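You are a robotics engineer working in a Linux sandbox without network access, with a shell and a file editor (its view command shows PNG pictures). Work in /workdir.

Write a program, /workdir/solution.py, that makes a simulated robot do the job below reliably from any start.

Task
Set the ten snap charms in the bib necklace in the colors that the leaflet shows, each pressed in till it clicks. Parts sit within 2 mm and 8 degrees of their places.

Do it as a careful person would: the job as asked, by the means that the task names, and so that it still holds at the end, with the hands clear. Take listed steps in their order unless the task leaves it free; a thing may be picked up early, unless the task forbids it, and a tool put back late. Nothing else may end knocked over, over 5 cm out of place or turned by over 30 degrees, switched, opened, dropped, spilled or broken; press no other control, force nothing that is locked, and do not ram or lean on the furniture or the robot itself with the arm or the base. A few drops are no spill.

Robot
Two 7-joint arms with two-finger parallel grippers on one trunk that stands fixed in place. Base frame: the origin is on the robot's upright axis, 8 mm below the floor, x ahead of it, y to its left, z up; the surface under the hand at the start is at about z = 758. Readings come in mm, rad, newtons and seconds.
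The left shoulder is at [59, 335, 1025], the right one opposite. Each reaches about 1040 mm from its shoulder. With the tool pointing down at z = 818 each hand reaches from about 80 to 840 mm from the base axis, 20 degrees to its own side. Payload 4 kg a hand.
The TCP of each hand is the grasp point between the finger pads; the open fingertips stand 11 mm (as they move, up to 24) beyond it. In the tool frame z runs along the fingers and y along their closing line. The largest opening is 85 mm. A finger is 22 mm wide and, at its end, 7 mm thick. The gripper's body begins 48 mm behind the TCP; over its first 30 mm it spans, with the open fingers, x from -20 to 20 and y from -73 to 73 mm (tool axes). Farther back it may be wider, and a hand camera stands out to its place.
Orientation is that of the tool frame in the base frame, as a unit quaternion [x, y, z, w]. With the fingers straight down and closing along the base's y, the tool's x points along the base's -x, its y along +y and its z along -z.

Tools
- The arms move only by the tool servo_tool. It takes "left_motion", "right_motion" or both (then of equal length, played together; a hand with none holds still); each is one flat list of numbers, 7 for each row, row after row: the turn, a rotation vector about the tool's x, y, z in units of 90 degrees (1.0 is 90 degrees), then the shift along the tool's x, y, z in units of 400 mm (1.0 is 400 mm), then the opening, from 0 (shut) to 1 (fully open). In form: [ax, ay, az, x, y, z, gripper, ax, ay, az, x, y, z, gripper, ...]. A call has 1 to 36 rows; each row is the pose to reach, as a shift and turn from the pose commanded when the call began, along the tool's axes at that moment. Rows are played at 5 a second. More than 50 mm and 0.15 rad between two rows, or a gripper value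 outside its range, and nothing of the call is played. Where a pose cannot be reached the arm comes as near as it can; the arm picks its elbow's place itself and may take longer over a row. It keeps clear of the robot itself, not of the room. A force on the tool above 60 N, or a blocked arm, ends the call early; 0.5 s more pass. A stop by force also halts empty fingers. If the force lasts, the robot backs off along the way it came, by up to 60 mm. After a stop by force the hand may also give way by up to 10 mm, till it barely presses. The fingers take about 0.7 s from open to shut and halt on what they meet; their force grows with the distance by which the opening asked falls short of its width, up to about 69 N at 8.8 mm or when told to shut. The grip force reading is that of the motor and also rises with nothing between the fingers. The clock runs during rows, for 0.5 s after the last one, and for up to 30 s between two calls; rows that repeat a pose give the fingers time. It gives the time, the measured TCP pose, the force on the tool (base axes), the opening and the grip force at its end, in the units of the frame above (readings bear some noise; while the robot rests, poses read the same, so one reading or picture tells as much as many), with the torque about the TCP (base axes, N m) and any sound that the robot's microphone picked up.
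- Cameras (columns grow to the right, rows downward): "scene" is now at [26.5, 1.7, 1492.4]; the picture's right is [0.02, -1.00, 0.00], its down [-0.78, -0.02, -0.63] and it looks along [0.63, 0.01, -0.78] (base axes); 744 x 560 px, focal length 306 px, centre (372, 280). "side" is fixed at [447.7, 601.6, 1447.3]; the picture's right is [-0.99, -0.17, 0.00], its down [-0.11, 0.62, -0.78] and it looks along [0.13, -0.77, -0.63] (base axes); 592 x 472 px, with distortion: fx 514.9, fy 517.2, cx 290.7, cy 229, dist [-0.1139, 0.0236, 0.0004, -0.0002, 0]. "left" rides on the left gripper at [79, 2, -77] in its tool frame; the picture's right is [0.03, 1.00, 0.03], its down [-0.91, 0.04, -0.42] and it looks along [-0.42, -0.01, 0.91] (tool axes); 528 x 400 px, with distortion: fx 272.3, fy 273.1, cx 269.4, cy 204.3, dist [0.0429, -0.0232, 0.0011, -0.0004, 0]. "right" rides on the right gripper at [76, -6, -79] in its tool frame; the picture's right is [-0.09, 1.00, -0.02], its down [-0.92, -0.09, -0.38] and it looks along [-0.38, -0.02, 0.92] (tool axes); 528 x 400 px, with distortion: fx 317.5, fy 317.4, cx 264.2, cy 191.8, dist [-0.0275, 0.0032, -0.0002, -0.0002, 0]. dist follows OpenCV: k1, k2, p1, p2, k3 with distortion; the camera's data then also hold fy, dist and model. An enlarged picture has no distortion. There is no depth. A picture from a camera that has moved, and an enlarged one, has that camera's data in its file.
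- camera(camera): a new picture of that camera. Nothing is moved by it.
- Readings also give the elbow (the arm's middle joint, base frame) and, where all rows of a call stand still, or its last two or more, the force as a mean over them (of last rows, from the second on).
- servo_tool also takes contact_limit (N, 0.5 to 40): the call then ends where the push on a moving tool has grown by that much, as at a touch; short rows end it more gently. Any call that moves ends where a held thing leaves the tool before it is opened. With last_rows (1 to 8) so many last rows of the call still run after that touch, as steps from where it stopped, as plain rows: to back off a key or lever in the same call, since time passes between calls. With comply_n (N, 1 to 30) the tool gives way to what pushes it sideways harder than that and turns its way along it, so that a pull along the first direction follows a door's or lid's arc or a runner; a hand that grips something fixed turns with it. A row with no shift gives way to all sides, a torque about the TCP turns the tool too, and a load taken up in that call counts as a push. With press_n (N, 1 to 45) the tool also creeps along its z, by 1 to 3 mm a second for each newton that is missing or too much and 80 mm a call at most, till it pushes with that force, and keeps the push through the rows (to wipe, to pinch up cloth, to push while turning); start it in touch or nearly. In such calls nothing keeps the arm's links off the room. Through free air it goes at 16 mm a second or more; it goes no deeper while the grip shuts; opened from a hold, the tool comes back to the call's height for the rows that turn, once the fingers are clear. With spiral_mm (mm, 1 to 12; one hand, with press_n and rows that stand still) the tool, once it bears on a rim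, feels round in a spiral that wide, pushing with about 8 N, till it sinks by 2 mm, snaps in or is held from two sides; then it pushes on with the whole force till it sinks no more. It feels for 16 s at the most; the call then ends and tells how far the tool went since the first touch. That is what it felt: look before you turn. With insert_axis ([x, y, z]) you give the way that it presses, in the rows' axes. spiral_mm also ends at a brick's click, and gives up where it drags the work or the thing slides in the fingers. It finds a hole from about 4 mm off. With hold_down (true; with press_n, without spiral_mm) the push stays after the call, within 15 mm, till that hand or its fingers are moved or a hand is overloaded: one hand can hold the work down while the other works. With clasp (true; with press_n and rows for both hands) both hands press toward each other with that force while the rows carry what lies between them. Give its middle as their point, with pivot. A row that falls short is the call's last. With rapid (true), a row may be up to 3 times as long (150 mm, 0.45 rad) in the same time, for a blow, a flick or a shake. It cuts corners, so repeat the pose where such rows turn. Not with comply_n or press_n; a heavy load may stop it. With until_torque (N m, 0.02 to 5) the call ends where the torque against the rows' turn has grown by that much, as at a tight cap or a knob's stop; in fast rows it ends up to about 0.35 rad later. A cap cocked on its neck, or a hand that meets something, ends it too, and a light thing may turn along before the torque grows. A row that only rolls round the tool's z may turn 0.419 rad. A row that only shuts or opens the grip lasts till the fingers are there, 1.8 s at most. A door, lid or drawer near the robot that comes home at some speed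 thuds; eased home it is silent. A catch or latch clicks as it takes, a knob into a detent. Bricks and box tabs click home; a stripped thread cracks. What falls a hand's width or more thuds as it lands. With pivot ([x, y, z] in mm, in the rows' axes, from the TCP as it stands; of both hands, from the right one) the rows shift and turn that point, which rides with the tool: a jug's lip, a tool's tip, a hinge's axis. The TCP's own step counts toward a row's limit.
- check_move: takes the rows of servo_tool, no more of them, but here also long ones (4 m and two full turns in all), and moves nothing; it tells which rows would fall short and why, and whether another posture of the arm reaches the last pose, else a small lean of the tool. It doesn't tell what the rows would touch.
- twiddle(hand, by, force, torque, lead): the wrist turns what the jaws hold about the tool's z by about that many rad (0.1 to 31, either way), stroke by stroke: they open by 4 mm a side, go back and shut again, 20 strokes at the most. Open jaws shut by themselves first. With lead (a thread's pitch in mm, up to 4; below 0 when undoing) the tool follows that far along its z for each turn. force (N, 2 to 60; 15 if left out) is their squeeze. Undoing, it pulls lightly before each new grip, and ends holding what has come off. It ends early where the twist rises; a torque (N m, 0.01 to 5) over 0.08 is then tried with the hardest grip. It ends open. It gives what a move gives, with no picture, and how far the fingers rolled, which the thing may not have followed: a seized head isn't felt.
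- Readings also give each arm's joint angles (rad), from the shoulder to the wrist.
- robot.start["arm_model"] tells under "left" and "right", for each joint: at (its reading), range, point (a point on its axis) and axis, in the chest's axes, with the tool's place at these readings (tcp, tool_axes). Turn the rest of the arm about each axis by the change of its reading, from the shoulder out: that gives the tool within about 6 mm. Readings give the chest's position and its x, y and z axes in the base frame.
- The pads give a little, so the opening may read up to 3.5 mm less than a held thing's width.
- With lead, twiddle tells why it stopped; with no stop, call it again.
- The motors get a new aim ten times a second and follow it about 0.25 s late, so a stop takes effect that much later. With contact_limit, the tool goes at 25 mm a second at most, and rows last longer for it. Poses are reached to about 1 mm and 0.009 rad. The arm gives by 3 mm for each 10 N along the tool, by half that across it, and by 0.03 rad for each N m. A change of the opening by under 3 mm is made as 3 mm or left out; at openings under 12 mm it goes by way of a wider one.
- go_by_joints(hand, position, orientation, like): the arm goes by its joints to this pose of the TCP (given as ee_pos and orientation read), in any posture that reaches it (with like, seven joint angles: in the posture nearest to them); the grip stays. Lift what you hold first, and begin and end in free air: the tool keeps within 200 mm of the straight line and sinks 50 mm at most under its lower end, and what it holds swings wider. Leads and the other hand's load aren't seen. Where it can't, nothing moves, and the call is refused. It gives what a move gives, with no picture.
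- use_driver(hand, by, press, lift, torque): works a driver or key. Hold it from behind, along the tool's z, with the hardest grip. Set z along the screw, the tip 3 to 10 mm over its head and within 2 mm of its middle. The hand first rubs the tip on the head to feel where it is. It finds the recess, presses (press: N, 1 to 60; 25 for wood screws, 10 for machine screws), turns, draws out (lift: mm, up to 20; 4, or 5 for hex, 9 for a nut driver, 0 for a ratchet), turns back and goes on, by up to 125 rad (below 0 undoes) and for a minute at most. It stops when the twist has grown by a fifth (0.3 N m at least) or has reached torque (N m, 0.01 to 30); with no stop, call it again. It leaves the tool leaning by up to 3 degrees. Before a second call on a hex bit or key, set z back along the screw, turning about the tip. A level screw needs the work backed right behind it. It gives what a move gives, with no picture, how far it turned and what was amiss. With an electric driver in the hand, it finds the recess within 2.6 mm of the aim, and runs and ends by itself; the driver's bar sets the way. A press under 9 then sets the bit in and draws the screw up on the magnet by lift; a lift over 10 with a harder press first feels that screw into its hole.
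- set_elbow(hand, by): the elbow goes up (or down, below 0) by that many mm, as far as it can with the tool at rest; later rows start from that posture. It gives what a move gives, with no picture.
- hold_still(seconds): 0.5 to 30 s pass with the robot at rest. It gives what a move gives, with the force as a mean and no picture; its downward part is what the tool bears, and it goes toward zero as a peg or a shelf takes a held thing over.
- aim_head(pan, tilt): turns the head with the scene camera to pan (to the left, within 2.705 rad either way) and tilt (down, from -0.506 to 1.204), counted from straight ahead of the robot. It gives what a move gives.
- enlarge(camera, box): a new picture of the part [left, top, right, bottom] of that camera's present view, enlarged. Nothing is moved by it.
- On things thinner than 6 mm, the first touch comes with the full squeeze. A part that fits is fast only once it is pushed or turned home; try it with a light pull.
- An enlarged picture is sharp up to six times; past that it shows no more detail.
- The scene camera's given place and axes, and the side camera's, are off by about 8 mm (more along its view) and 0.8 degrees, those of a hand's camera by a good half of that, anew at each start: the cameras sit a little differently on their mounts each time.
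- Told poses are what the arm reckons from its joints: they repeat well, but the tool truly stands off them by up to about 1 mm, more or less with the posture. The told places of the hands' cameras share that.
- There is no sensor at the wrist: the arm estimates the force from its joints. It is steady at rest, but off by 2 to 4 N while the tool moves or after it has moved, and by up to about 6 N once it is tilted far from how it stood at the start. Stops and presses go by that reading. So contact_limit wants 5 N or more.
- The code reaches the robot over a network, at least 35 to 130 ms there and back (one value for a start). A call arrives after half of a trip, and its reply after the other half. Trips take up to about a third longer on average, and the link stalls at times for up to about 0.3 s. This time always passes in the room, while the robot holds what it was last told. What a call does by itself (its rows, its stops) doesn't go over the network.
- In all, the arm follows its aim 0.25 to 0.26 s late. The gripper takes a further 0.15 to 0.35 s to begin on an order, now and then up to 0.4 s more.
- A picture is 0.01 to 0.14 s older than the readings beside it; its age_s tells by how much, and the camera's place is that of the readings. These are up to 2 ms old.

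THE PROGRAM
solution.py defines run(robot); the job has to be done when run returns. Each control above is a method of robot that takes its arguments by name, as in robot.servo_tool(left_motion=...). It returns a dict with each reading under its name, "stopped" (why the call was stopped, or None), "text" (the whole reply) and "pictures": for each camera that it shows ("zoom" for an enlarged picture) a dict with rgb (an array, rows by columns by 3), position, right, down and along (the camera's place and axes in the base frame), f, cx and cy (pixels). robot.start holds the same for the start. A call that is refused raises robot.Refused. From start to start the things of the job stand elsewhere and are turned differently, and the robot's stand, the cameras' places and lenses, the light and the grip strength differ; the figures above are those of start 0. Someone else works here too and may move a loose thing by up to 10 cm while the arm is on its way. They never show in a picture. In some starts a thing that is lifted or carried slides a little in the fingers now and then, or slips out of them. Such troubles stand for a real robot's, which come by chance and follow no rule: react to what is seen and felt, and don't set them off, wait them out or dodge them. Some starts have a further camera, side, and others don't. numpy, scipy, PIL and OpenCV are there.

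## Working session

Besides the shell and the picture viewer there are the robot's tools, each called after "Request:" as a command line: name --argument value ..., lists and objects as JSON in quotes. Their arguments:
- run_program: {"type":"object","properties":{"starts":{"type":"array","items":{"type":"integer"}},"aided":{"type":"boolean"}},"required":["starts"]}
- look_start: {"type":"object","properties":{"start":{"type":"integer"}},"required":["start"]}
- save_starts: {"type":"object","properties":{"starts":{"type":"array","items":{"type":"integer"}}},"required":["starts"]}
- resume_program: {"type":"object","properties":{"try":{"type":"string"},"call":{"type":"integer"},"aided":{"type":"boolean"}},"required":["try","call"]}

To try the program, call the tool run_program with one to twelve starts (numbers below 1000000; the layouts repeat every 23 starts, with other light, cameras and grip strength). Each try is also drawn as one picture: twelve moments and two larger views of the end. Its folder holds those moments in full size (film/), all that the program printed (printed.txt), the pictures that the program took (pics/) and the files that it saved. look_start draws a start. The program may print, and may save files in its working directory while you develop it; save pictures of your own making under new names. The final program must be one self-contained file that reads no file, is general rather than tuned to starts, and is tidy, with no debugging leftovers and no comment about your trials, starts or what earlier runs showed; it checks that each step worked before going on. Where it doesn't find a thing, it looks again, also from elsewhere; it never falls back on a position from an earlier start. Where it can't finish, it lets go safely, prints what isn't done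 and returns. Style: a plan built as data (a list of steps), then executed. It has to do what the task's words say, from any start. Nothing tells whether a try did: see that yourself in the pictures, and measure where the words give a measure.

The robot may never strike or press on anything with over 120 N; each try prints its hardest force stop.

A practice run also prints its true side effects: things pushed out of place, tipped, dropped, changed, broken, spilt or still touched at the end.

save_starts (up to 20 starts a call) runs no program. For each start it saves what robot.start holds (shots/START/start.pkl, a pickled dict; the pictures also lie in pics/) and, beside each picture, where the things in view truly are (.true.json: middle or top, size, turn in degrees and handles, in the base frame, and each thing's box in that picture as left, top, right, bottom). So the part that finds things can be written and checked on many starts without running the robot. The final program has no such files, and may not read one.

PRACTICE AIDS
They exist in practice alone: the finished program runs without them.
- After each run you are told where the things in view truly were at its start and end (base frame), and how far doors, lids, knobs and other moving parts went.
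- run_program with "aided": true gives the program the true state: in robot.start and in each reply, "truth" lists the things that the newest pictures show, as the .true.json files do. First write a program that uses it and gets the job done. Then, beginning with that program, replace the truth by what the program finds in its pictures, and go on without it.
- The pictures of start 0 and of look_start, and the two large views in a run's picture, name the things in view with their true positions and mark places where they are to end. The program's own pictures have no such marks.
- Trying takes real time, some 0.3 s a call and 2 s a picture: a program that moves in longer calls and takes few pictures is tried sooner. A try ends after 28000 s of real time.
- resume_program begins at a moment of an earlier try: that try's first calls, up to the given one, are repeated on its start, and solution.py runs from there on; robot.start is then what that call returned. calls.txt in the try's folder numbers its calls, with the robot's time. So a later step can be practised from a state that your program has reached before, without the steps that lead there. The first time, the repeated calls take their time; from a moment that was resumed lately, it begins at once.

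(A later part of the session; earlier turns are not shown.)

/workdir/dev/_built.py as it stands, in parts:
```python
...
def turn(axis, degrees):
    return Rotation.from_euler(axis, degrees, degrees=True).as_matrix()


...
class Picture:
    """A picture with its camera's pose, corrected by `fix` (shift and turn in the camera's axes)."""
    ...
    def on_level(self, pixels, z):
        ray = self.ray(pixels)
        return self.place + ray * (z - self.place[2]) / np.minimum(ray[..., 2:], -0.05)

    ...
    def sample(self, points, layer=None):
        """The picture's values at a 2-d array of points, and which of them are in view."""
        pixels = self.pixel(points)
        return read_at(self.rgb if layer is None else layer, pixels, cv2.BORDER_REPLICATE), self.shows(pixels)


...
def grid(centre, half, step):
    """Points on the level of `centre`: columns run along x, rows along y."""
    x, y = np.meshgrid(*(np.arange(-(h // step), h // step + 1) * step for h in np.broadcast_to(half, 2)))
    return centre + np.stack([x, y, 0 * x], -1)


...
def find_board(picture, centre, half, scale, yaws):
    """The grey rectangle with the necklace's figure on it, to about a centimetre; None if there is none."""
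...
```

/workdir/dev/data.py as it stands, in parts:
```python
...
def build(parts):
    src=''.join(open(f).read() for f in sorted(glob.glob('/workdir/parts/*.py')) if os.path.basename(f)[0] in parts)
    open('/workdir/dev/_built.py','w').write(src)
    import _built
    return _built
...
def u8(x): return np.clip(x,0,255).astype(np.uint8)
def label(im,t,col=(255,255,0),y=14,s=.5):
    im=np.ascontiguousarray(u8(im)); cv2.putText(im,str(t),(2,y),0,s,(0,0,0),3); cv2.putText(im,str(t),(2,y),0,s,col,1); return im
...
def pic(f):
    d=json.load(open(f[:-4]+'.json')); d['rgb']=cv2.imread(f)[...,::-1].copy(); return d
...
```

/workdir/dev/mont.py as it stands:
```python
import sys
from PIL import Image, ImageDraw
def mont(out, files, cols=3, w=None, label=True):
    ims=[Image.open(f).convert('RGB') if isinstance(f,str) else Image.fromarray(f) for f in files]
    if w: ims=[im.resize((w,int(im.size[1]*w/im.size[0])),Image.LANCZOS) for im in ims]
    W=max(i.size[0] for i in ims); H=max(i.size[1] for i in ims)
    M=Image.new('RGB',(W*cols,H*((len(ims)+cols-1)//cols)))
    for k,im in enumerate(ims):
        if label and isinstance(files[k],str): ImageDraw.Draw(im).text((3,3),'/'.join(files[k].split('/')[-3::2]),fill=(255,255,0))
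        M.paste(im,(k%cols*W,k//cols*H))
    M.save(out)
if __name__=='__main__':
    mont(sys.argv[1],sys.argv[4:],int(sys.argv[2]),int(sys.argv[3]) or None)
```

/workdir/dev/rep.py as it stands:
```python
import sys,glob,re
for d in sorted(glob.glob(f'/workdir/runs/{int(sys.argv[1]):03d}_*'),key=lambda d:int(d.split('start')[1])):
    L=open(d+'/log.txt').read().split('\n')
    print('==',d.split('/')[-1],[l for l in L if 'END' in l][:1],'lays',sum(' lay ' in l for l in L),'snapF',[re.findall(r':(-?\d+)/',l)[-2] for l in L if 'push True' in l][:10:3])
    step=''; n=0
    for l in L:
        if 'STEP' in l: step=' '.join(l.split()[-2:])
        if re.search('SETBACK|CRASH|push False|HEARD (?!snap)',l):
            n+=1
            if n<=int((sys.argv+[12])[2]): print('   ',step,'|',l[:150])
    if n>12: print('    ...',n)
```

Request:
run_program --starts '[1000,1001,1002,1003,1004,1005,1006,1007,1008,1009,1010,1011]'

```text
start 1000: the program ran to its end; ended at 667 s after 418 calls; force stops 0; side effects: none; picture: runs/033_start1000/film.png
truly, at the start (base frame, mm): necklace board middle [590.0, -276.0, 771.0], turned -95.0 degrees; snap charm middle [673.0, 39.0, 766.0], turned 171.0 degrees; snap charm middle [622.0, -117.0, 766.0], turned -10.0 degrees; snap charm middle [604.0, -45.0, 778.0], turned 149.0 degrees; snap charm middle [727.0, -91.0, 778.0], turned 78.0 degrees; snap charm middle [746.0, 13.0, 766.0], turned -28.0 degrees; snap charm middle [589.0, -74.0, 778.0], turned 5.0 degrees; snap charm middle [749.0, -133.0, 778.0], turned -116.0 degrees; snap charm middle [767.0, -67.0, 778.0], turned 30.0 degrees; snap charm middle [666.0, -70.0, 778.0], turned -142.0 degrees; snap charm middle [674.0, -128.0, 766.0],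 turned -123.0 degrees; leaflet middle [804.0, -462.0, 952.0], turned -100.0 degrees; charm holder middle [676.0, -67.0, 767.0], turned -108.0 degrees; order slip middle [696.0, 282.0, 758.0], turned -102.0 degrees; hang tag middle [814.0, 238.0, 758.0], turned -97.0 degrees; label printer print button middle [862.0, -270.0, 845.0], slid to -0.0 (shut 0.0, open 2.0)
truly, at the end (base frame, mm): necklace board middle [590.0, -276.0, 771.0], turned -95.0 degrees; snap charm middle [609.0, -227.0, 788.0], turned 150.0 degrees; snap charm middle [602.0, -294.0, 788.0], turned -115.0 degrees; snap charm middle [605.0, -260.0, 788.0], turned 69.0 degrees; snap charm middle [599.0, -327.0, 788.0], turned 54.0 degrees; snap charm middle [572.0, -308.0, 788.0], turned -91.0 degrees; snap charm middle [575.0, -274.0, 788.0], turned -76.0 degrees; snap charm middle [578.0, -241.0, 788.0], turned -77.0 degrees; snap charm middle [544.0, -289.0, 788.0], turned 1.0 degrees; snap charm middle [547.0, -255.0, 788.0], turned 148.0 degrees; snap charm middle [516.0, -269.0, 788.0], turned 175.0 degrees
truly, parts that move: label printer print button slides from 0 (shut) to 2 (open) mm: -0 at the start, -0 to -0 on the way, -0 at the end; label printer lid turns from 0 (shut) to 100 (open) degrees: -0 at the start, -0 to -0 on the way, -0 at the end; code scanner power button slides from 0 (shut) to 2 (open) mm: -0 at the start, -0 to -0 on the way, -0 at the end; seal embosser handle turns from 0 (shut) to 18 (open) degrees: -0 at the start, -0 to -0 on the way, -0 at the end
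All ten charms have clicked into their sockets.

start 1001: the program ran to its end; ended at 673 s after 402 calls; force stops 0; side effects: none; picture: runs/033_start1001/film.png
truly, at the start (base frame, mm): necklace board middle [628.0, -127.0, 772.0], turned -93.0 degrees; snap charm middle [713.0, 200.0, 767.0], turned 9.0 degrees; snap charm middle [674.0, 83.0, 781.0], turned -108.0 degrees; snap charm middle [687.0, 146.0, 779.0], turned -89.0 degrees; snap charm middle [624.0, 212.0, 767.0], turned 170.0 degrees; snap charm middle [603.0, 106.0, 781.0], turned -108.0 degrees; snap charm middle [724.0, 84.0, 779.0], turned 43.0 degrees; snap charm middle [582.0, 160.0, 781.0], turned -108.0 degrees; snap charm middle [722.0, 133.0, 779.0], turned 163.0 degrees; snap charm middle [636.0, 35.0, 767.0], turned 14.0 degrees; snap charm middle [639.0, 94.0, 781.0], turned -108.0 degrees; charm holder middle [646.0, 115.0, 768.0], turned -108.0 degrees; order slip middle [622.0, 442.0, 760.0], turned -93.0 degrees; hang tag middle [746.0, 415.0, 760.0], turned -88.0 degrees; flower brooch middle [624.0, 552.0, 764.0], turned 177.0 degrees
truly, at the end (base frame, mm): necklace board middle [628.0, -127.0, 772.0], turned -93.0 degrees; snap charm middle [644.0, -79.0, 789.0], turned -15.0 degrees; snap charm middle [642.0, -112.0, 789.0], turned -128.0 degrees; snap charm middle [640.0, -145.0, 789.0], turned -88.0 degrees; snap charm middle [638.0, -178.0, 789.0], turned 146.0 degrees; snap charm middle [614.0, -93.0, 789.0], turned -108.0 degrees; snap charm middle [613.0, -126.0, 789.0], turned 26.0 degrees; snap charm middle [611.0, -160.0, 789.0], turned 166.0 degrees; snap charm middle [583.0, -141.0, 789.0], turned 58.0 degrees; snap charm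 middle [585.0, -108.0, 789.0], turned 16.0 degrees; snap charm middle [555.0, -123.0, 789.0], turned -118.0 degrees; order slip middle [622.0, 442.0, 760.0], turned -93.0 degrees; flower brooch middle [624.0, 552.0, 764.0], turned 177.0 degrees; bracelet sleeve middle [609.0, -649.0, 766.0], turned -93.0 degrees
truly, parts that move: label printer print button slides from 0 (shut) to 2 (open) mm: -0 at the start, -0 to -0 on the way, -0 at the end; label printer power button slides from 0 (shut) to 2 (open) mm: -0 at the start, -0 to -0 on the way, -0 at the end; seal embosser handle turns from 0 (shut) to 18 (open) degrees: -0 at the start, -0 to -0 on the way, -0 at the end; code scanner power button slides from 0 (shut) to 2 (open) mm: -0 at the start, -0 to -0 on the way, -0 at the end; label printer lid turns from 0 (shut) to 100 (open) degrees: -0 at the start, -0 to -0 on the way, -0 at the end
All ten charms have clicked into their sockets.

start 1002: the program ran to its end; ended at 901 s after 490 calls; force stops 0; side effects: none; picture: runs/033_start1002/film.png
truly, at the start (base frame, mm): necklace board middle [549.0, -241.0, 771.0], turned -95.0 degrees; snap charm middle [578.0, -6.0, 778.0], turned 86.0 degrees; snap charm middle [726.0, -44.0, 766.0], turned -165.0 degrees; snap charm middle [595.0, 43.0, 766.0], turned 64.0 degrees; snap charm middle [767.0, -148.0, 767.0], turned -71.0 degrees; snap charm middle [554.0, -62.0, 780.0], turned -93.0 degrees; snap charm middle [593.0, -64.0, 780.0], turned -93.0 degrees; snap charm middle [515.0, -3.0, 778.0], turned 175.0 degrees; snap charm middle [619.0, -7.0, 778.0], turned 27.0 degrees; snap charm middle [682.0, 59.0, 766.0], turned -61.0 degrees; snap charm middle [632.0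, -100.0, 766.0], turned -122.0 degrees; order slip middle [581.0, 296.0, 758.0], turned -94.0 degrees; leaflet middle [802.0, -424.0, 952.0], turned -94.0 degrees; hang tag middle [705.0, 267.0, 758.0], turned -89.0 degrees; charm holder middle [594.0, -44.0, 767.0], turned -93.0 degrees; flower brooch middle [584.0, 406.0, 762.0], turned 176.0 degrees
truly, at the end (base frame, mm): necklace board middle [549.0, -241.0, 771.0], turned -95.0 degrees; snap charm middle [568.0, -190.0, 789.0], turned 63.0 degrees; snap charm middle [561.0, -259.0, 789.0], turned 148.0 degrees; snap charm middle [564.0, -225.0, 789.0], turned 89.0 degrees; snap charm middle [558.0, -293.0, 789.0], turned 3.0 degrees; snap charm middle [536.0, -205.0, 789.0], turned -78.0 degrees; snap charm middle [533.0, -239.0, 789.0], turned -102.0 degrees; snap charm middle [530.0, -274.0, 789.0], turned -156.0 degrees; snap charm middle [505.0, -219.0, 789.0], turned 12.0 degrees; snap charm middle [502.0, -254.0, 789.0], turned -85.0 degrees; snap charm middle [474.0, -234.0, 789.0], turned -69.0 degrees; flower brooch middle [584.0, 406.0, 762.0], turned 176.0 degrees; order slip middle [581.0, 296.0, 758.0], turned -94.0 degrees; bead bracelet middle [611.0, 505.0, 764.0]
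truly, parts that move: label printer print button slides from 0 (shut) to 2 (open) mm: -0 at the start, -0 to -0 on the way, -0 at the end; label printer power button slides from 0 (shut) to 2 (open) mm: -0 at the start, -0 to -0 on the way, -0 at the end; code scanner power button slides from 0 (shut) to 2 (open) mm: -0 at the start, -0 to -0 on the way, -0 at the end; label printer lid turns from 0 (shut) to 100 (open) degrees: -0 at the start, -0 to -0 on the way, -0 at the end; seal embosser handle turns from 0 (shut) to 18 (open) degrees: -0 at the start, -0 to -0 on the way, -0 at the end
All ten charms have clicked into their sockets.

start 1003: the program ran to its end; ended at 699 s after 442 calls; force stops 0; side effects: none; picture: runs/033_start1003/film.png
truly, at the start (base frame, mm): necklace board middle [656.0, -179.0, 759.0], turned -35.0 degrees; snap charm middle [710.0, 36.0, 765.0], turned -85.0 degrees; snap charm middle [633.0, 30.0, 765.0], turned -85.0 degrees; snap charm middle [574.0, 63.0, 764.0], turned -152.0 degrees; snap charm middle [714.0, 145.0, 753.0], turned -45.0 degrees; snap charm middle [642.0, 125.0, 753.0], turned -44.0 degrees; snap charm middle [595.0, 27.0, 765.0], turned -85.0 degrees; snap charm middle [638.0, 10.0, 764.0], turned -85.0 degrees; snap charm middle [706.0, 189.0, 753.0], turned -20.0 degrees; snap charm middle [615.0, 172.0, 753.0], turned -78.0 degrees; snap charm middle [736.0, 28.0, 764.0], turned -16.0 degrees; order slip middle [588.0, 410.0, 745.0], turned -83.0 degrees; flower brooch middle [570.0, 518.0, 749.0], turned -173.0 degrees; hang tag middle [715.0, 405.0, 745.0], turned -78.0 degrees; charm holder middle [670.0, 54.0, 753.0], turned -85.0 degrees; gift box lid middle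 [700.0, 529.0, 771.0], turned -170.0 degrees
truly, at the end (base frame, mm): necklace board middle [655.0, -179.0, 759.0], turned -35.0 degrees; snap charm middle [619.0, -136.0, 777.0], turned -100.0 degrees; snap charm middle [678.0, -177.0, 777.0], turned -144.0 degrees; snap charm middle [648.0, -157.0, 777.0], turned -174.0 degrees; snap charm middle [708.0, -198.0, 777.0], turned -79.0 degrees; snap charm middle [675.0, -213.0, 777.0], turned -77.0 degrees; snap charm middle [645.0, -193.0, 777.0], turned -135.0 degrees; snap charm middle [616.0, -172.0, 777.0], turned -147.0 degrees; snap charm middle [642.0, -229.0, 777.0], turned -55.0 degrees; snap charm middle [613.0, -208.0, 777.0], turned -67.0 degrees; snap charm middle [610.0, -244.0, 777.0], turned 13.0 degrees; flower brooch middle [570.0, 518.0, 749.0], turned -173.0 degrees; order slip middle [588.0, 410.0, 745.0], turned -83.0 degrees; bead bracelet middle [578.0, 620.0, 751.0]
truly, parts that move: label printer print button slides from 0 (shut) to 2 (open) mm: -0 at the start, -0 to -0 on the way, -0 at the end; label printer power button slides from 0 (shut) to 2 (open) mm: -0 at the start, -0 to -0 on the way, -0 at the end; seal embosser handle turns from 0 (shut) to 18 (open) degrees: -0 at the start, -0 to -0 on the way, -0 at the end; code scanner power button slides from 0 (shut) to 2 (open) mm: -0 at the start, -0 to -0 on the way, -0 at the end; label printer lid turns from 0 (shut) to 100 (open) degrees: -0 at the start, -0 to -0 on the way, -0 at the end
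All ten charms have clicked into their sockets.

start 1004: the program ran to its end; ended at 653 s after 411 calls; force stops 0; side effects: none; picture: runs/033_start1004/film.png
truly, at the start (base frame, mm): necklace board middle [639.0, -178.0, 760.0], turned -19.0 degrees; snap charm middle [606.0, 57.0, 768.0], turned -82.0 degrees; snap charm middle [701.0, 206.0, 754.0], turned 70.0 degrees; snap charm middle [629.0, 201.0, 754.0], turned -132.0 degrees; snap charm middle [546.0, 108.0, 767.0], turned -6.0 degrees; snap charm middle [705.0, 54.0, 767.0], turned -157.0 degrees; snap charm middle [570.0, 52.0, 768.0], turned -82.0 degrees; snap charm middle [673.0, 110.0, 768.0], turned -82.0 degrees; snap charm middle [613.0, 153.0, 754.0], turned -96.0 degrees; snap charm middle [756.0, 112.0, 754.0], turned 131.0 degrees; snap charm middle [642.0, 62.0, 768.0], turned -82.0 degrees; charm holder middle [639.0, 83.0, 755.0], turned -82.0 degrees; order slip middle [566.0, 430.0, 746.0], turned -81.0 degrees
truly, at the end (base frame, mm): necklace board middle [639.0, -178.0, 760.0], turned -19.0 degrees; snap charm middle [593.0, -146.0, 778.0], turned -89.0 degrees; snap charm middle [627.0, -158.0, 778.0], turned 39.0 degrees; snap charm middle [661.0, -170.0, 778.0], turned -150.0 degrees; snap charm middle [695.0, -181.0, 778.0], turned -85.0 degrees; snap charm middle [668.0, -205.0, 778.0], turned -158.0 degrees; snap charm middle [634.0, -193.0, 778.0], turned -126.0 degrees; snap charm middle [600.0, -182.0, 778.0], turned -125.0 degrees; snap charm middle [641.0, -229.0, 778.0], turned -107.0 degrees; snap charm middle [607.0, -217.0, 778.0], turned 68.0 degrees; snap charm middle [614.0, -252.0, 778.0], turned -96.0 degrees; order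 slip middle [566.0, 430.0, 746.0], turned -81.0 degrees; flower brooch middle [545.0, 538.0, 751.0], turned -171.0 degrees; bead bracelet middle [549.0, 640.0, 752.0]; gift box lid middle [674.0, 553.0, 773.0], turned -168.0 degrees
truly, parts that move: label printer print button slides from 0 (shut) to 2 (open) mm: -0 at the start, -0 to -0 on the way, -0 at the end; label printer power button slides from 0 (shut) to 2 (open) mm: -0 at the start, -0 to -0 on the way, -0 at the end; label printer lid turns from 0 (shut) to 100 (open) degrees: -0 at the start, -0 to -0 on the way, -0 at the end; seal embosser handle turns from 0 (shut) to 18 (open) degrees: -0 at the start, -0 to -0 on the way, -0 at the end
All ten charms have clicked into their sockets.

start 1005: the program ran to its end; ended at 812 s after 515 calls; force stops 0; side effects: none; picture: runs/033_start1005/film.png
truly, at the start (base frame, mm): necklace board middle [591.0, 3.0, 758.0], turned 122.0 degrees; snap charm middle [716.0, 226.0, 753.0], turned -141.0 degrees; snap charm middle [561.0, 171.0, 753.0], turned 3.0 degrees; snap charm middle [500.0, 257.0, 765.0], turned -150.0 degrees; snap charm middle [610.0, 349.0, 753.0], turned 93.0 degrees; snap charm middle [651.0, 336.0, 753.0], turned 26.0 degrees; snap charm middle [525.0, 206.0, 766.0], turned -80.0 degrees; snap charm middle [661.0, 150.0, 753.0], turned 18.0 degrees; snap charm middle [656.0, 267.0, 765.0], turned -34.0 degrees; snap charm middle [549.0, 301.0, 753.0], turned -100.0 degrees; snap charm middle [596.0, 203.0, 765.0], turned -55.0 degrees; charm holder middle [599.0, 239.0, 754.0], turned -80.0 degrees; order slip middle [503.0, 573.0, 745.0], turned -79.0 degrees; hang tag middle [630.0, 576.0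, 745.0], turned -74.0 degrees; code scanner power button middle [885.0, 349.0, 1009.0], slid to -0.0 (shut 0.0, open 2.0); seal embosser handle middle [822.0, 520.0, 828.0], turned to -0.0 degrees (shut 0.0, open 18.0)
truly, at the end (base frame, mm): necklace board middle [591.0, 3.0, 758.0], turned 122.0 degrees; snap charm middle [551.0, 40.0, 776.0], turned -178.0 degrees; snap charm middle [588.0, -20.0, 776.0], turned 28.0 degrees; snap charm middle [569.0, 10.0, 776.0], turned 165.0 degrees; snap charm middle [606.0, -49.0, 776.0], turned 68.0 degrees; snap charm middle [623.0, -19.0, 776.0], turned 34.0 degrees; snap charm middle [604.0, 11.0, 776.0], turned -81.0 degrees; snap charm middle [586.0, 41.0, 776.0], turned 143.0 degrees; snap charm middle [639.0, 12.0, 776.0], turned -36.0 degrees; snap charm middle [621.0, 42.0, 776.0], turned 136.0 degrees; snap charm middle [656.0, 43.0, 776.0], turned -97.0 degrees; order slip middle [503.0, 573.0, 745.0], turned -79.0 degrees; flower brooch middle [478.0, 680.0, 749.0], turned -169.0 degrees; charm holder middle [599.0, 239.0, 754.0], turned -80.0 degrees; hang tag middle [630.0, 576.0, 745.0], turned -74.0 degrees
truly, parts that move: code scanner power button slides from 0 (shut) to 2 (open) mm: -0 at the start, -0 to -0 on the way, -0 at the end; seal embosser handle turns from 0 (shut) to 18 (open) degrees: -0 at the start, -0 to -0 on the way, -0 at the end; label printer print button slides from 0 (shut) to 2 (open) mm: -0 at the start, -0 to -0 on the way, -0 at the end; label printer power button slides from 0 (shut) to 2 (open) mm: -0 at the start, -0 to -0 on the way, -0 at the end; label printer lid turns from 0 (shut) to 100 (open) degrees: -0 at the start, -0 to -0 on the way, -0 at the end
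All ten charms have clicked into their sockets.

start 1006: the program ran to its end; ended at 731 s after 444 calls; force stops 0; side effects: none; picture: runs/033_start1006/film.png
truly, at the start (base frame, mm): necklace board middle [626.0, -167.0, 755.0], turned -94.0 degrees; snap charm middle [714.0, 150.0, 749.0], turned 94.0 degrees; snap charm middle [843.0, 27.0, 749.0], turned 145.0 degrees; snap charm middle [608.0, 99.0, 762.0], turned -100.0 degrees; snap charm middle [660.0, 141.0, 749.0], turned -115.0 degrees; snap charm middle [676.0, 103.0, 761.0], turned 62.0 degrees; snap charm middle [601.0, 57.0, 762.0], turned -100.0 degrees; snap charm middle [778.0, 5.0, 749.0], turned 177.0 degrees; snap charm middle [710.0, 39.0, 762.0], turned -100.0 degrees; snap charm middle [752.0, 110.0, 749.0], turned -8.0 degrees; snap charm middle [674.0, 45.0, 762.0], turned -100.0 degrees; charm holder middle [678.0, 66.0, 749.0], turned -100.0 degrees; order slip middle [714.0, 427.0, 741.0], turned -100.0 degrees; leaflet middle [862.0, -311.0, 936.0], turned -100.0 degrees
truly, at the end (base frame, mm): necklace board middle [626.0, -167.0, 755.0], turned -94.0 degrees; snap charm middle [644.0, -115.0, 772.0], turned 72.0 degrees; snap charm middle [639.0, -185.0, 772.0], turned 146.0 degrees; snap charm middle [642.0, -150.0, 772.0], turned -80.0 degrees; snap charm middle [637.0, -220.0, 772.0], turned 168.0 degrees; snap charm middle [613.0, -131.0, 772.0], turned 98.0 degrees; snap charm middle [610.0, -166.0, 772.0], turned -174.0 degrees; snap charm middle [608.0, -201.0, 772.0], turned 159.0 degrees; snap charm middle [581.0, -146.0, 772.0], turned -112.0 degrees; snap charm middle [579.0, -181.0, 772.0], turned -113.0 degrees; snap charm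 middle [550.0, -161.0, 772.0], turned -79.0 degrees; bracelet sleeve middle [582.0, -656.0, 747.0], turned -100.0 degrees
truly, parts that move: label printer print button slides from 0 (shut) to 2 (open) mm: -0 at the start, -0 to -0 on the way, -0 at the end; label printer power button slides from 0 (shut) to 2 (open) mm: -0 at the start, -0 to -0 on the way, -0 at the end; seal embosser handle turns from 0 (shut) to 18 (open) degrees: -0 at the start, -0 to -0 on the way, -0 at the end; label printer lid turns from 0 (shut) to 100 (open) degrees: -0 at the start, -0 to -0 on the way, -0 at the end; code scanner power button slides from 0 (shut) to 2 (open) mm: -0 at the start, -0 to -0 on the way, -0 at the end
All ten charms have clicked into their sockets.

start 1007: the program ran to its end; ended at 791 s after 457 calls; force stops 0; side effects: none; picture: runs/033_start1007/film.png
truly, at the start (base frame, mm): necklace board middle [601.0, 72.0, 757.0], turned -81.0 degrees; snap charm middle [545.0, 212.0, 763.0], turned -73.0 degrees; snap charm middle [586.0, 351.0, 751.0], turned 163.0 degrees; snap charm middle [590.0, 316.0, 751.0], turned -88.0 degrees; snap charm middle [496.0, 245.0, 763.0], turned -73.0 degrees; snap charm middle [634.0, 199.0, 751.0], turned 31.0 degrees; snap charm middle [510.0, 202.0, 763.0], turned -73.0 degrees; snap charm middle [657.0, 366.0, 751.0], turned -74.0 degrees; snap charm middle [499.0, 345.0, 751.0], turned 17.0 degrees; snap charm middle [701.0, 298.0, 751.0], turned -155.0 degrees; snap charm middle [581.0, 223.0, 763.0], turned -73.0 degrees; order slip middle [503.0, 596.0, 743.0], turned -81.0 degrees; hang tag middle [629.0, 596.0, 743.0], turned -76.0 degrees; gift box lid middle [609.0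, 719.0, 770.0], turned -168.0 degrees; eyelet press lever middle [759.0, 719.0, 998.0], turned to -0.0 degrees (shut 0.0, open 50.0); flower brooch middle [480.0, 703.0, 748.0], turned -171.0 degrees
truly, at the end (base frame, mm): necklace board middle [601.0, 72.0, 757.0], turned -81.0 degrees; snap charm middle [623.0, 22.0, 775.0], turned -33.0 degrees; snap charm middle [612.0, 91.0, 775.0], turned 82.0 degrees; snap charm middle [618.0, 57.0, 775.0], turned 124.0 degrees; snap charm middle [607.0, 126.0, 775.0], turned -95.0 degrees; snap charm middle [590.0, 35.0, 775.0], turned -111.0 degrees; snap charm middle [585.0, 69.0, 775.0], turned -121.0 degrees; snap charm middle [580.0, 104.0, 775.0], turned -66.0 degrees; snap charm middle [558.0, 47.0, 775.0], turned -38.0 degrees; snap charm middle [552.0, 82.0, 775.0], turned -145.0 degrees; snap charm middle [525.0, 60.0, 775.0], turned -100.0 degrees; order slip middle [503.0, 596.0, 743.0], turned -81.0 degrees; charm holder middle [574.0, 245.0, 751.0], turned -73.0 degrees; flower brooch middle [480.0, 703.0, 748.0], turned -171.0 degrees
truly, parts that move: eyelet press lever turns from 0 (shut) to 50 (open) degrees: -0 at the start, -0 to -0 on the way, -0 at the end; label printer print button slides from 0 (shut) to 2 (open) mm: -0 at the start, -0 to -0 on the way, -0 at the end; label printer power button slides from 0 (shut) to 2 (open) mm: -0 at the start, -0 to -0 on the way, -0 at the end; label printer lid turns from 0 (shut) to 100 (open) degrees: -0 at the start, -0 to -0 on the way, -0 at the end; code scanner power button slides from 0 (shut) to 2 (open) mm: -0 at the start, -0 to -0 on the way, -0 at the end; seal embosser handle turns from 0 (shut) to 18 (open) degrees: -0 at the start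, -0 to -0 on the way, -0 at the end
All ten charms have clicked into their sockets.

start 1008: the program ran to its end; ended at 716 s after 432 calls; force stops 0; side effects: none; picture: runs/033_start1008/film.png
truly, at the start (base frame, mm): necklace board middle [541.0, -206.0, 754.0], turned 46.0 degrees; snap charm middle [551.0, 98.0, 749.0], turned -166.0 degrees; snap charm middle [531.0, 24.0, 760.0], turned -85.0 degrees; snap charm middle [575.0, 58.0, 760.0], turned -24.0 degrees; snap charm middle [642.0, 121.0, 749.0], turned 97.0 degrees; snap charm middle [604.0, -16.0, 760.0], turned -45.0 degrees; snap charm middle [466.0, -1.0, 760.0], turned -72.0 degrees; snap charm middle [486.0, 54.0, 762.0], turned -93.0 degrees; snap charm middle [575.0, 137.0, 749.0], turned 98.0 degrees; snap charm middle [647.0, -9.0, 760.0], turned -79.0 degrees; snap charm middle [559.0, 7.0, 762.0], turned -93.0 degrees; charm holder middle [560.0, 28.0, 750.0], turned -93.0 degrees; order slip middle [511.0, 374.0, 742.0], turned -86.0 degrees; code scanner power button middle [863.0, 106.0, 1006.0], slid to -0.0 (shut 0.0, open 2.0); hang tag middle [637.0, 362.0, 742.0], turned -81.0 degrees; seal embosser handle middle [821.0, 284.0, 823.0], turned to -0.0 degrees (shut 0.0, open 18.0)
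truly, at the end (base frame, mm): necklace board middle [541.0, -207.0, 754.0], turned 46.0 degrees; snap charm middle [565.0, -164.0, 769.0], turned 153.0 degrees; snap charm middle [543.0, -186.0, 769.0], turned -161.0 degrees; snap charm middle [521.0, -209.0, 769.0], turned -128.0 degrees; snap charm middle [499.0, -232.0, 769.0], turned 65.0 degrees; snap charm middle [529.0, -239.0, 769.0], turned -64.0 degrees; snap charm middle [551.0, -217.0, 769.0], turned 9.0 degrees; snap charm middle [573.0, -194.0, 769.0], turned -115.0 degrees; snap charm middle [582.0, -224.0, 769.0], turned 42.0 degrees; snap charm middle [560.0, -247.0, 769.0], turned -97.0 degrees; snap charm middle [590.0, -255.0, 769.0], turned -164.0 degrees; flower brooch middle [499.0, 484.0, 746.0], turned -176.0 degrees; order slip middle [511.0, 374.0, 742.0], turned -86.0 degrees; bead bracelet middle [513.0, 585.0, 747.0]; gift box lid middle [629.0, 487.0, 768.0], turned -173.0 degrees; gift box middle [629.0, 487.0, 756.0], turned -173.0 degrees
truly, parts that move: code scanner power button slides from 0 (shut) to 2 (open) mm: -0 at the start, -0 to -0 on the way, -0 at the end; seal embosser handle turns from 0 (shut) to 18 (open) degrees: -0 at the start, -0 to -0 on the way, -0 at the end; label printer print button slides from 0 (shut) to 2 (open) mm: -0 at the start, -0 to -0 on the way, -0 at the end; label printer power button slides from 0 (shut) to 2 (open) mm: -0 at the start, -0 to -0 on the way, -0 at the end; label printer lid turns from 0 (shut) to 100 (open) degrees: -0 at the start, -0 to -0 on the way, -0 at the end
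All ten charms have clicked into their sockets.

start 1009: the program ran to its end; ended at 882 s after 547 calls; force stops 0; side effects: none; picture: runs/033_start1009/film.png
truly, at the start (base frame, mm): necklace board middle [674.0, -122.0, 770.0], turned -80.0 degrees; snap charm middle [761.0, 27.0, 765.0], turned -86.0 degrees; snap charm middle [630.0, 54.0, 778.0], turned -83.0 degrees; snap charm middle [584.0, 67.0, 777.0], turned 133.0 degrees; snap charm middle [744.0, 156.0, 765.0], turned -38.0 degrees; snap charm middle [643.0, 143.0, 765.0], turned 23.0 degrees; snap charm middle [712.0, 31.0, 765.0], turned -86.0 degrees; snap charm middle [720.0, 86.0, 777.0], turned 161.0 degrees; snap charm middle [704.0, 148.0, 765.0], turned -78.0 degrees; snap charm middle [656.0, 173.0, 765.0], turned -160.0 degrees; snap charm middle [779.0, 99.0, 765.0], turned -96.0 degrees; charm holder middle [666.0, 78.0, 766.0], turned -83.0 degrees
truly, at the end (base frame, mm): necklace board middle [672.0, -123.0, 770.0], turned -80.0 degrees; snap charm middle [677.0, -73.0, 787.0], turned -75.0 degrees; snap charm middle [682.0, -105.0, 787.0], turned -136.0 degrees; snap charm middle [688.0, -136.0, 787.0], turned 48.0 degrees; snap charm middle [693.0, -168.0, 787.0], turned -108.0 degrees; snap charm middle [663.0, -157.0, 787.0], turned 114.0 degrees; snap charm middle [658.0, -125.0, 787.0], turned -34.0 degrees; snap charm middle [652.0, -94.0, 787.0], turned 131.0 degrees; snap charm middle [633.0, -145.0, 787.0], turned -152.0 degrees; snap charm middle [628.0, -114.0, 787.0], turned 115.0 degrees; snap charm middle [603.0, -134.0, 787.0], turned -108.0 degrees; order slip middle [608.0, 421.0, 758.0], turned -85.0 degrees; flower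 brooch middle [593.0, 531.0, 762.0], turned -175.0 degrees; bead bracelet middle [605.0, 632.0, 764.0]
truly, parts that move: label printer print button slides from 0 (shut) to 2 (open) mm: -0 at the start, -0 to -0 on the way, -0 at the end; label printer power button slides from 0 (shut) to 2 (open) mm: -0 at the start, -0 to -0 on the way, -0 at the end; seal embosser handle turns from 0 (shut) to 18 (open) degrees: -0 at the start, -0 to -0 on the way, -0 at the end; label printer lid turns from 0 (shut) to 100 (open) degrees: -0 at the start, -0 to -0 on the way, -0 at the end; code scanner power button slides from 0 (shut) to 2 (open) mm: -0 at the start, -0 to -0 on the way, -0 at the end
All ten charms have clicked into their sockets.

start 1010: the program ran to its end; ended at 672 s after 428 calls; force stops 0; side effects: none; picture: runs/033_start1010/film.png
truly, at the start (base frame, mm): necklace board middle [547.0, -55.0, 772.0], turned -85.0 degrees; snap charm middle [562.0, 159.0, 778.0], turned 92.0 degrees; snap charm middle [639.0, 148.0, 779.0], turned -86.0 degrees; snap charm middle [547.0, 247.0, 766.0], turned -78.0 degrees; snap charm middle [680.0, 151.0, 779.0], turned -86.0 degrees; snap charm middle [648.0, 106.0, 766.0], turned 8.0 degrees; snap charm middle [598.0, 145.0, 779.0], turned -86.0 degrees; snap charm middle [513.0, 181.0, 779.0], turned -86.0 degrees; snap charm middle [677.0, 192.0, 779.0], turned -86.0 degrees; snap charm middle [656.0, 243.0, 766.0], turned -66.0 degrees; snap charm middle [527.0, 124.0, 778.0], turned 46.0 degrees; leaflet middle [860.0, -168.0, 953.0], turned -85.0 degrees; order slip middle [532.0, 513.0, 759.0], turned -86.0 degrees; charm holder middle [596.0, 166.0, 767.0], turned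 -86.0 degrees; label printer print button middle [841.0, 25.0, 846.0], slid to -0.0 (shut 0.0, open 2.0); hang tag middle [659.0, 501.0, 759.0], turned -81.0 degrees
truly, at the end (base frame, mm): necklace board middle [547.0, -55.0, 772.0], turned -85.0 degrees; snap charm middle [566.0, -105.0, 789.0], turned -22.0 degrees; snap charm middle [559.0, -37.0, 789.0], turned -76.0 degrees; snap charm middle [563.0, -71.0, 789.0], turned -56.0 degrees; snap charm middle [556.0, -3.0, 789.0], turned -83.0 degrees; snap charm middle [528.0, -23.0, 789.0], turned 66.0 degrees; snap charm middle [532.0, -56.0, 789.0], turned -41.0 degrees; snap charm middle [535.0, -90.0, 789.0], turned -128.0 degrees; snap charm middle [501.0, -42.0, 789.0], turned -89.0 degrees; snap charm middle [504.0, -76.0, 789.0], turned -120.0 degrees; snap charm middle [473.0, -62.0, 789.0], turned 106.0 degrees; order slip middle [532.0, 513.0, 759.0], turned -86.0 degrees; flower brooch middle [520.0, 622.0, 763.0], turned -176.0 degrees; hang tag middle [659.0, 501.0, 759.0], turned -81.0 degrees; bracelet sleeve middle [658.0, -571.0, 765.0], turned -86.0 degrees; gift box lid middle [650.0, 626.0, 785.0], turned -173.0 degrees
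truly, parts that move: label printer print button slides from 0 (shut) to 2 (open) mm: -0 at the start, -0 to -0 on the way, -0 at the end; label printer power button slides from 0 (shut) to 2 (open) mm: -0 at the start, -0 to -0 on the way, -0 at the end; seal embosser handle turns from 0 (shut) to 18 (open) degrees: -0 at the start, -0 to -0 on the way, -0 at the end; code scanner power button slides from 0 (shut) to 2 (open) mm: -0 at the start, -0 to -0 on the way, -0 at the end; label printer lid turns from 0 (shut) to 100 (open) degrees: -0 at the start, -0 to -0 on the way, -0 at the end
All ten charms have clicked into their sockets.

start 1011: the program ran to its end; ended at 781 s after 477 calls; force stops 0; side effects: none; picture: runs/033_start1011/film.png
truly, at the start (base frame, mm): necklace board middle [651.0, -158.0, 754.0], turned 24.0 degrees; snap charm middle [614.0, 170.0, 749.0], turned -70.0 degrees; snap charm middle [773.0, 46.0, 749.0], turned -84.0 degrees; snap charm middle [689.0, 152.0, 748.0], turned -130.0 degrees; snap charm middle [644.0, 134.0, 749.0], turned -93.0 degrees; snap charm middle [613.0, 24.0, 760.0], turned 54.0 degrees; snap charm middle [625.0, 104.0, 760.0], turned -176.0 degrees; snap charm middle [796.0, 120.0, 749.0], turned -43.0 degrees; snap charm middle [598.0, 53.0, 760.0], turned 160.0 degrees; snap charm middle [709.0, 15.0, 748.0], turned 175.0 degrees; snap charm middle [666.0, 26.0, 760.0], turned 89.0 degrees; charm holder middle [663.0, 67.0, 750.0], turned -82.0 degrees; order slip middle [569.0, 411.0, 742.0], turned -81.0 degrees; hang tag middle [696.0, 411.0, 742.0], turned -76.0 degrees; flower brooch middle [547.0, 519.0, 746.0], turned -171.0 degrees; code scanner power button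 middle [944.0, 176.0, 1006.0], slid to -0.0 (shut 0.0, open 2.0)
truly, at the end (base frame, mm): necklace board middle [652.0, -159.0, 754.0], turned 24.0 degrees; snap charm middle [602.0, -166.0, 770.0], turned -87.0 degrees; snap charm middle [661.0, -140.0, 770.0], turned -85.0 degrees; snap charm middle [632.0, -153.0, 770.0], turned -163.0 degrees; snap charm middle [690.0, -127.0, 770.0], turned -133.0 degrees; snap charm middle [628.0, -185.0, 770.0], turned 32.0 degrees; snap charm middle [658.0, -172.0, 770.0], turned 117.0 degrees; snap charm middle [687.0, -159.0, 770.0], turned 1.0 degrees; snap charm middle [654.0, -204.0, 770.0], turned 56.0 degrees; snap charm middle [684.0, -191.0, 770.0], turned -106.0 degrees; snap charm middle [681.0, -223.0, 770.0], turned -13.0 degrees; flower brooch middle [547.0, 519.0, 746.0], turned -171.0 degrees; order slip middle [569.0, 411.0, 742.0], turned -81.0 degrees; bead bracelet middle [552.0, 621.0, 747.0]; gift box lid middle [677.0, 534.0, 768.0], turned -168.0 degrees
truly, parts that move: code scanner power button slides from 0 (shut) to 2 (open) mm: -0 at the start, -0 to -0 on the way, -0 at the end; label printer power button slides from 0 (shut) to 2 (open) mm: -0 at the start, -0 to -0 on the way, -0 at the end; label printer print button slides from 0 (shut) to 2 (open) mm: -0 at the start, -0 to -0 on the way, -0 at the end; seal embosser handle turns from 0 (shut) to 18 (open) degrees: -0 at the start, -0 to -0 on the way, -0 at the end; label printer lid turns from 0 (shut) to 100 (open) degrees: -0 at the start, -0 to -0 on the way, -0 at the end
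All ten charms have clicked into their sockets.
```

```bash
cd /workdir && python dev/rep.py 33 30 | grep -v "push False" | cut -c1-130; cat > dev/verify.py <<'E'
import sys; sys.path.insert(0,'/workdir/dev')
from data import *
S=build('0abcd'); ims=[]
for d in sorted(glob.glob('/workdir/runs/%03d_*'%int(sys.argv[1]))):
    zs=sorted(glob.glob(d+'/pics/*_zoom.png'),key=lambda f:int(os.path.basename(f).split('_')[0]))
    leaf=pic(zs[5])['rgb']; h,w=leaf.shape[:2]; leaf=cv2.resize(leaf[h//2-110:h//2+110,w//2-110:w//2+110],(190,190))
    p=S.Picture(pic(zs[-1]),np.zeros(6)); c=p.on_level(p.size/2,778)
    best=None
    b=S.find_board(p,c,(150,150),1.0,np.arange(0,360,3.))
    yaw=b.yaw if b else 270
    g=S.grid(np.zeros(3),95,1)*[1,-1,1]@S.turn('z',yaw).T+c
    ims.append(label(np.hstack([leaf,u8(p.sample(g)[0])[:190,:190]]),d.split('start')[1]))
mont('/workdir/view/v.png',ims,4,380)
E
python dev/verify.py 33
```

```text
== 033_start1000 [' 418   665 END empty [] cpu 116 pics 112'] lays 0 snapF ['14', '17', '18']
== 033_start1001 [' 402   670 END empty [] cpu 111 pics 111'] lays 0 snapF ['15', '14', '15', '18']
== 033_start1002 [' 490   896 END empty [] cpu 214 pics 126'] lays 2 snapF ['14', '19', '17', '12']
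    4 pink |  185   350 SETBACK no charm is where one was seen
== 033_start1003 [' 442   697 END empty [] cpu 102 pics 111'] lays 0 snapF ['13', '15', '13', '18']
== 033_start1004 [' 411   651 END empty [] cpu 90 pics 110'] lays 0 snapF ['15', '16', '19', '17']
== 033_start1005 [' 515   810 END empty [] cpu 117 pics 120'] lays 2 snapF ['18', '17', '15', '17']
== 033_start1006 [' 444   728 END empty [] cpu 118 pics 119'] lays 2 snapF ['15', '15', '14', '14']
== 033_start1007 [' 457   788 END empty [] cpu 125 pics 120'] lays 2 snapF ['15', '17', '15', '19']
== 033_start1008 [' 432   714 END empty [] cpu 103 pics 111'] lays 0 snapF ['14', '18', '16', '18']
== 033_start1009 [' 547   881 END empty [] cpu 150 pics 164'] lays 3 snapF ['14', '15', '17', '16']
    7 pink |  284   478 SETBACK the arm fell short of a pose
    7 pink |  305   508 SETBACK the arm fell short of a pose
    7 pink |  350   580 SETBACK the arm fell short of a pose
    7 pink |  367   601 SETBACK the arm fell short of a pose
    7 pink |  383   618 SETBACK the arm fell short of a pose
== 033_start1010 [' 428   670 END empty [] cpu 105 pics 112'] lays 0 snapF ['18', '16', '17', '15']
== 033_start1011 [' 477   780 END empty [] cpu 124 pics 121'] lays 2 snapF ['15', '13', '14', '15']
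```

View /workdir/view/v.png

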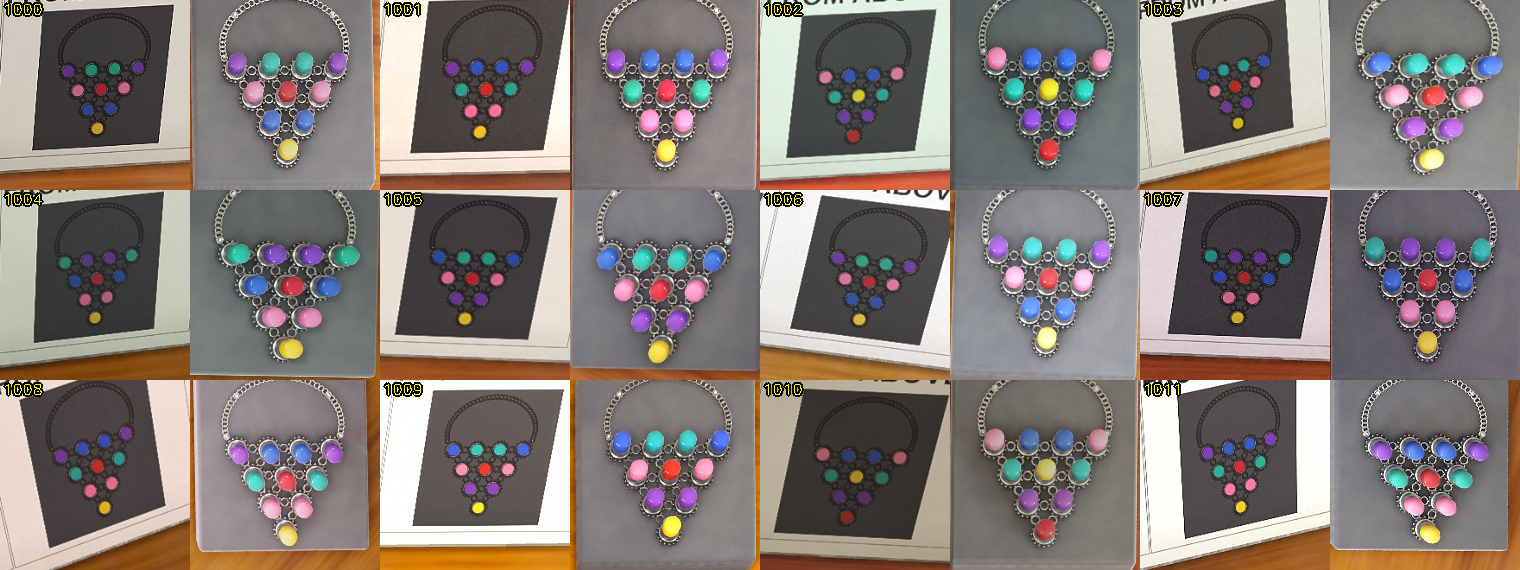

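```bash
cd /workdir && awk '$1>=268 && $1<=412' runs/033_start1009/log.txt | grep -v "lower\|survey" | cut -c1-125; awk '$1>=170 && $1<=215' runs/033_start1002/log.txt | grep -v "lower" | cut -c1-190 | head -12; head -c 1500 runs/033_start1009/pics/$(ls runs/033_start1009/pics | grep json | sed -n 100p) | tr -d ' \n' | cut -c1-400
```

```text
 268   451 fit right 2 pink [642.8 143.  764.1] tilt 180 az -180 tr 0.85 tint 0.01 0.02 
 270   454 fit right 3 pink [642.8 143.  764.1] tilt 180 az -180 tr 0.85 tint 0.01 0.02 
 270   454 grasp right False cost 19.5 lean 46 yaw 69 side 0 open 26 [-5.3  0.  25.7] clear [2.5 4.3]
 273   462 refind [-0.  -0.1 -0. ] 0.62 
 279   470 held False [-4.9  0.  25.5] lam -134 w -0.5
 279   470 lay cost 13.7 lean -39 yaw -103 side 0 open 24 [ 595.4 -339.3  786. ] tilt 95
 284   478 SETBACK the arm fell short of a pose
 284   478 lay cost 14.1 lean -39 yaw 107 side 0 open 24 [ 594.3 -301.   786. ] tilt 95
 300   497 choose pink [ 600.4 -315.3  767.8] tilt 135 az -32 tr 0.64
 300   497 views ['2.7', '0.4', '2.8']
 305   508 SETBACK the arm fell short of a pose
 320   515 choose pink [ 600.3 -315.5  768. ] tilt 134 az -33 tr 0.63
 320   515 views ['2.3', '0.9', '5.8']
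 325   530 fit right 2 pink [ 602.  -316.8  767.2] tilt 89 az -77 tr 0.79 tint 0.12 -0.05 
 328   536 fit right 3 pink [ 601.9 -316.7  767.3] tilt 89 az -77 tr 0.83 tint 0.13 -0.05 
 328   536 grasp right False cost 9.9 lean 22 yaw -77 side 0 open 26 [-4.9  0.  21.1] clear [ 3.8 66.9]
 330   544 refind [0.3 0.1 0. ] 0.86 
 336   552 held False [-5.3  0.  21.7] lam 111 w -0.5
 336   552 lay cost 4.6 lean 57 yaw 44 side 0 open 24 [ 588.9 -330.6  785.4] tilt 54
 343   566 views ['1.4', '0.8', '6.3']
 347   572 fit right 2 pink [ 593.  -325.3  767.8] tilt 0 az 0 tr 0.90 tint 0.12 -0.05 
 347   572 grasp right True cost 2.8 lean 22 yaw -69 side 0 open 26 [-8.  0. 20.] clear [ 4.4 71.8]
 350   580 SETBACK the arm fell short of a pose
 359   583 choose pink [ 592.  -324.8  768.5] tilt 0 az 0 tr 0.98
 361   588 views ['1.1', '1.2', '0.4']
 367   601 SETBACK the arm fell short of a pose
 381   607 choose pink [ 592.  -324.8  768.5] tilt 0 az 0 tr 0.98
 381   607 views ['4.4', '2.2', '2.1']
 383   618 SETBACK the arm fell short of a pose
 385   633   joints left
 396   634 choose pink [ 591.9 -324.7  768.6] tilt 0 az 0 tr 0.98
 396   634 views ['2.6', '0.5', '3.7']
 401   648 fit left 2 pink [ 593.4 -324.7  768.3] tilt 0 az 0 tr 0.90 tint 0.13 -0.05 
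 401   648 grasp left True cost 3.8 lean 46 yaw -81 side 0 open 26 [-7.7 -0.  20.9] clear [ 5.2 16.7]
 403   654 refind [-0.  -0.1  0. ] 0.91 
 409   662 held True [-8.7 -0.  20.8] lam 46 w -0.2
 409   662 seat cost 1.9 lean 46 yaw -34 side 0 open 25
 170   308   HEARD snap
 171   309 push True 0.9/0.2:8/1 0.8/0.3:11/1 0.4/0.4:14/1 -0.4/0.3:17/2 -0.2/0.2:6/4
 173   313 STEP set the charm in socket 4 pink
 175   321   joints left
 178   321 survey [ 532.  -239.1  785.7] 264.8 1.039 [592.6 -44.9 771.1] pu680,58:0.98 ye592,-64:0.96 te553,-61:0.94 pu617,-7:0.92 te513,-3:0.91 re630,-100:0.87 ye893,187:0.67 pi767,-149:0.6
 178   321 choose pink [ 635.7 -158.6  791.5] tilt 126 az 7 tr 0.54
 178   321 views ['0.6', '0.2', '0.4']
 183   347 fit right 2 red [ 639.6 -156.5  788.2] tilt 180 az -180 tr 0.13 tint 0.21 0.03 
 185   350 fit right 3 pink [ 639.4 -156.7  788.5] tilt 180 az -180 tr 0.12 tint -0.01 0.00 
 185   350 SETBACK no charm is where one was seen
 190   355 survey [ 532.  -239.1  785.7] 264.8 1.039 [592.6 -44.9 771.1] pu680,58:0.98 ye592,-64:0.96 te553,-61:0.93 te513,-3:0.91 pu617,-7:0.91 re631,-100:0.86 pi767,-148:0.67 ye827,-144:0.
 190   355 choose pink [ 767.9 -148.3  766.4] tilt 30 az 140 tr 0.67
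{"position":[28.0,6.4,1494.6],"right":[0.0762,-0.9971,0.0],"down":[-0.7586,-0.058,-0.649],"along":[0.6471,0.0494,-0.7608],"f":1470.0,"cx":-302.4,"cy":78.4,"age_s":0.038}
```

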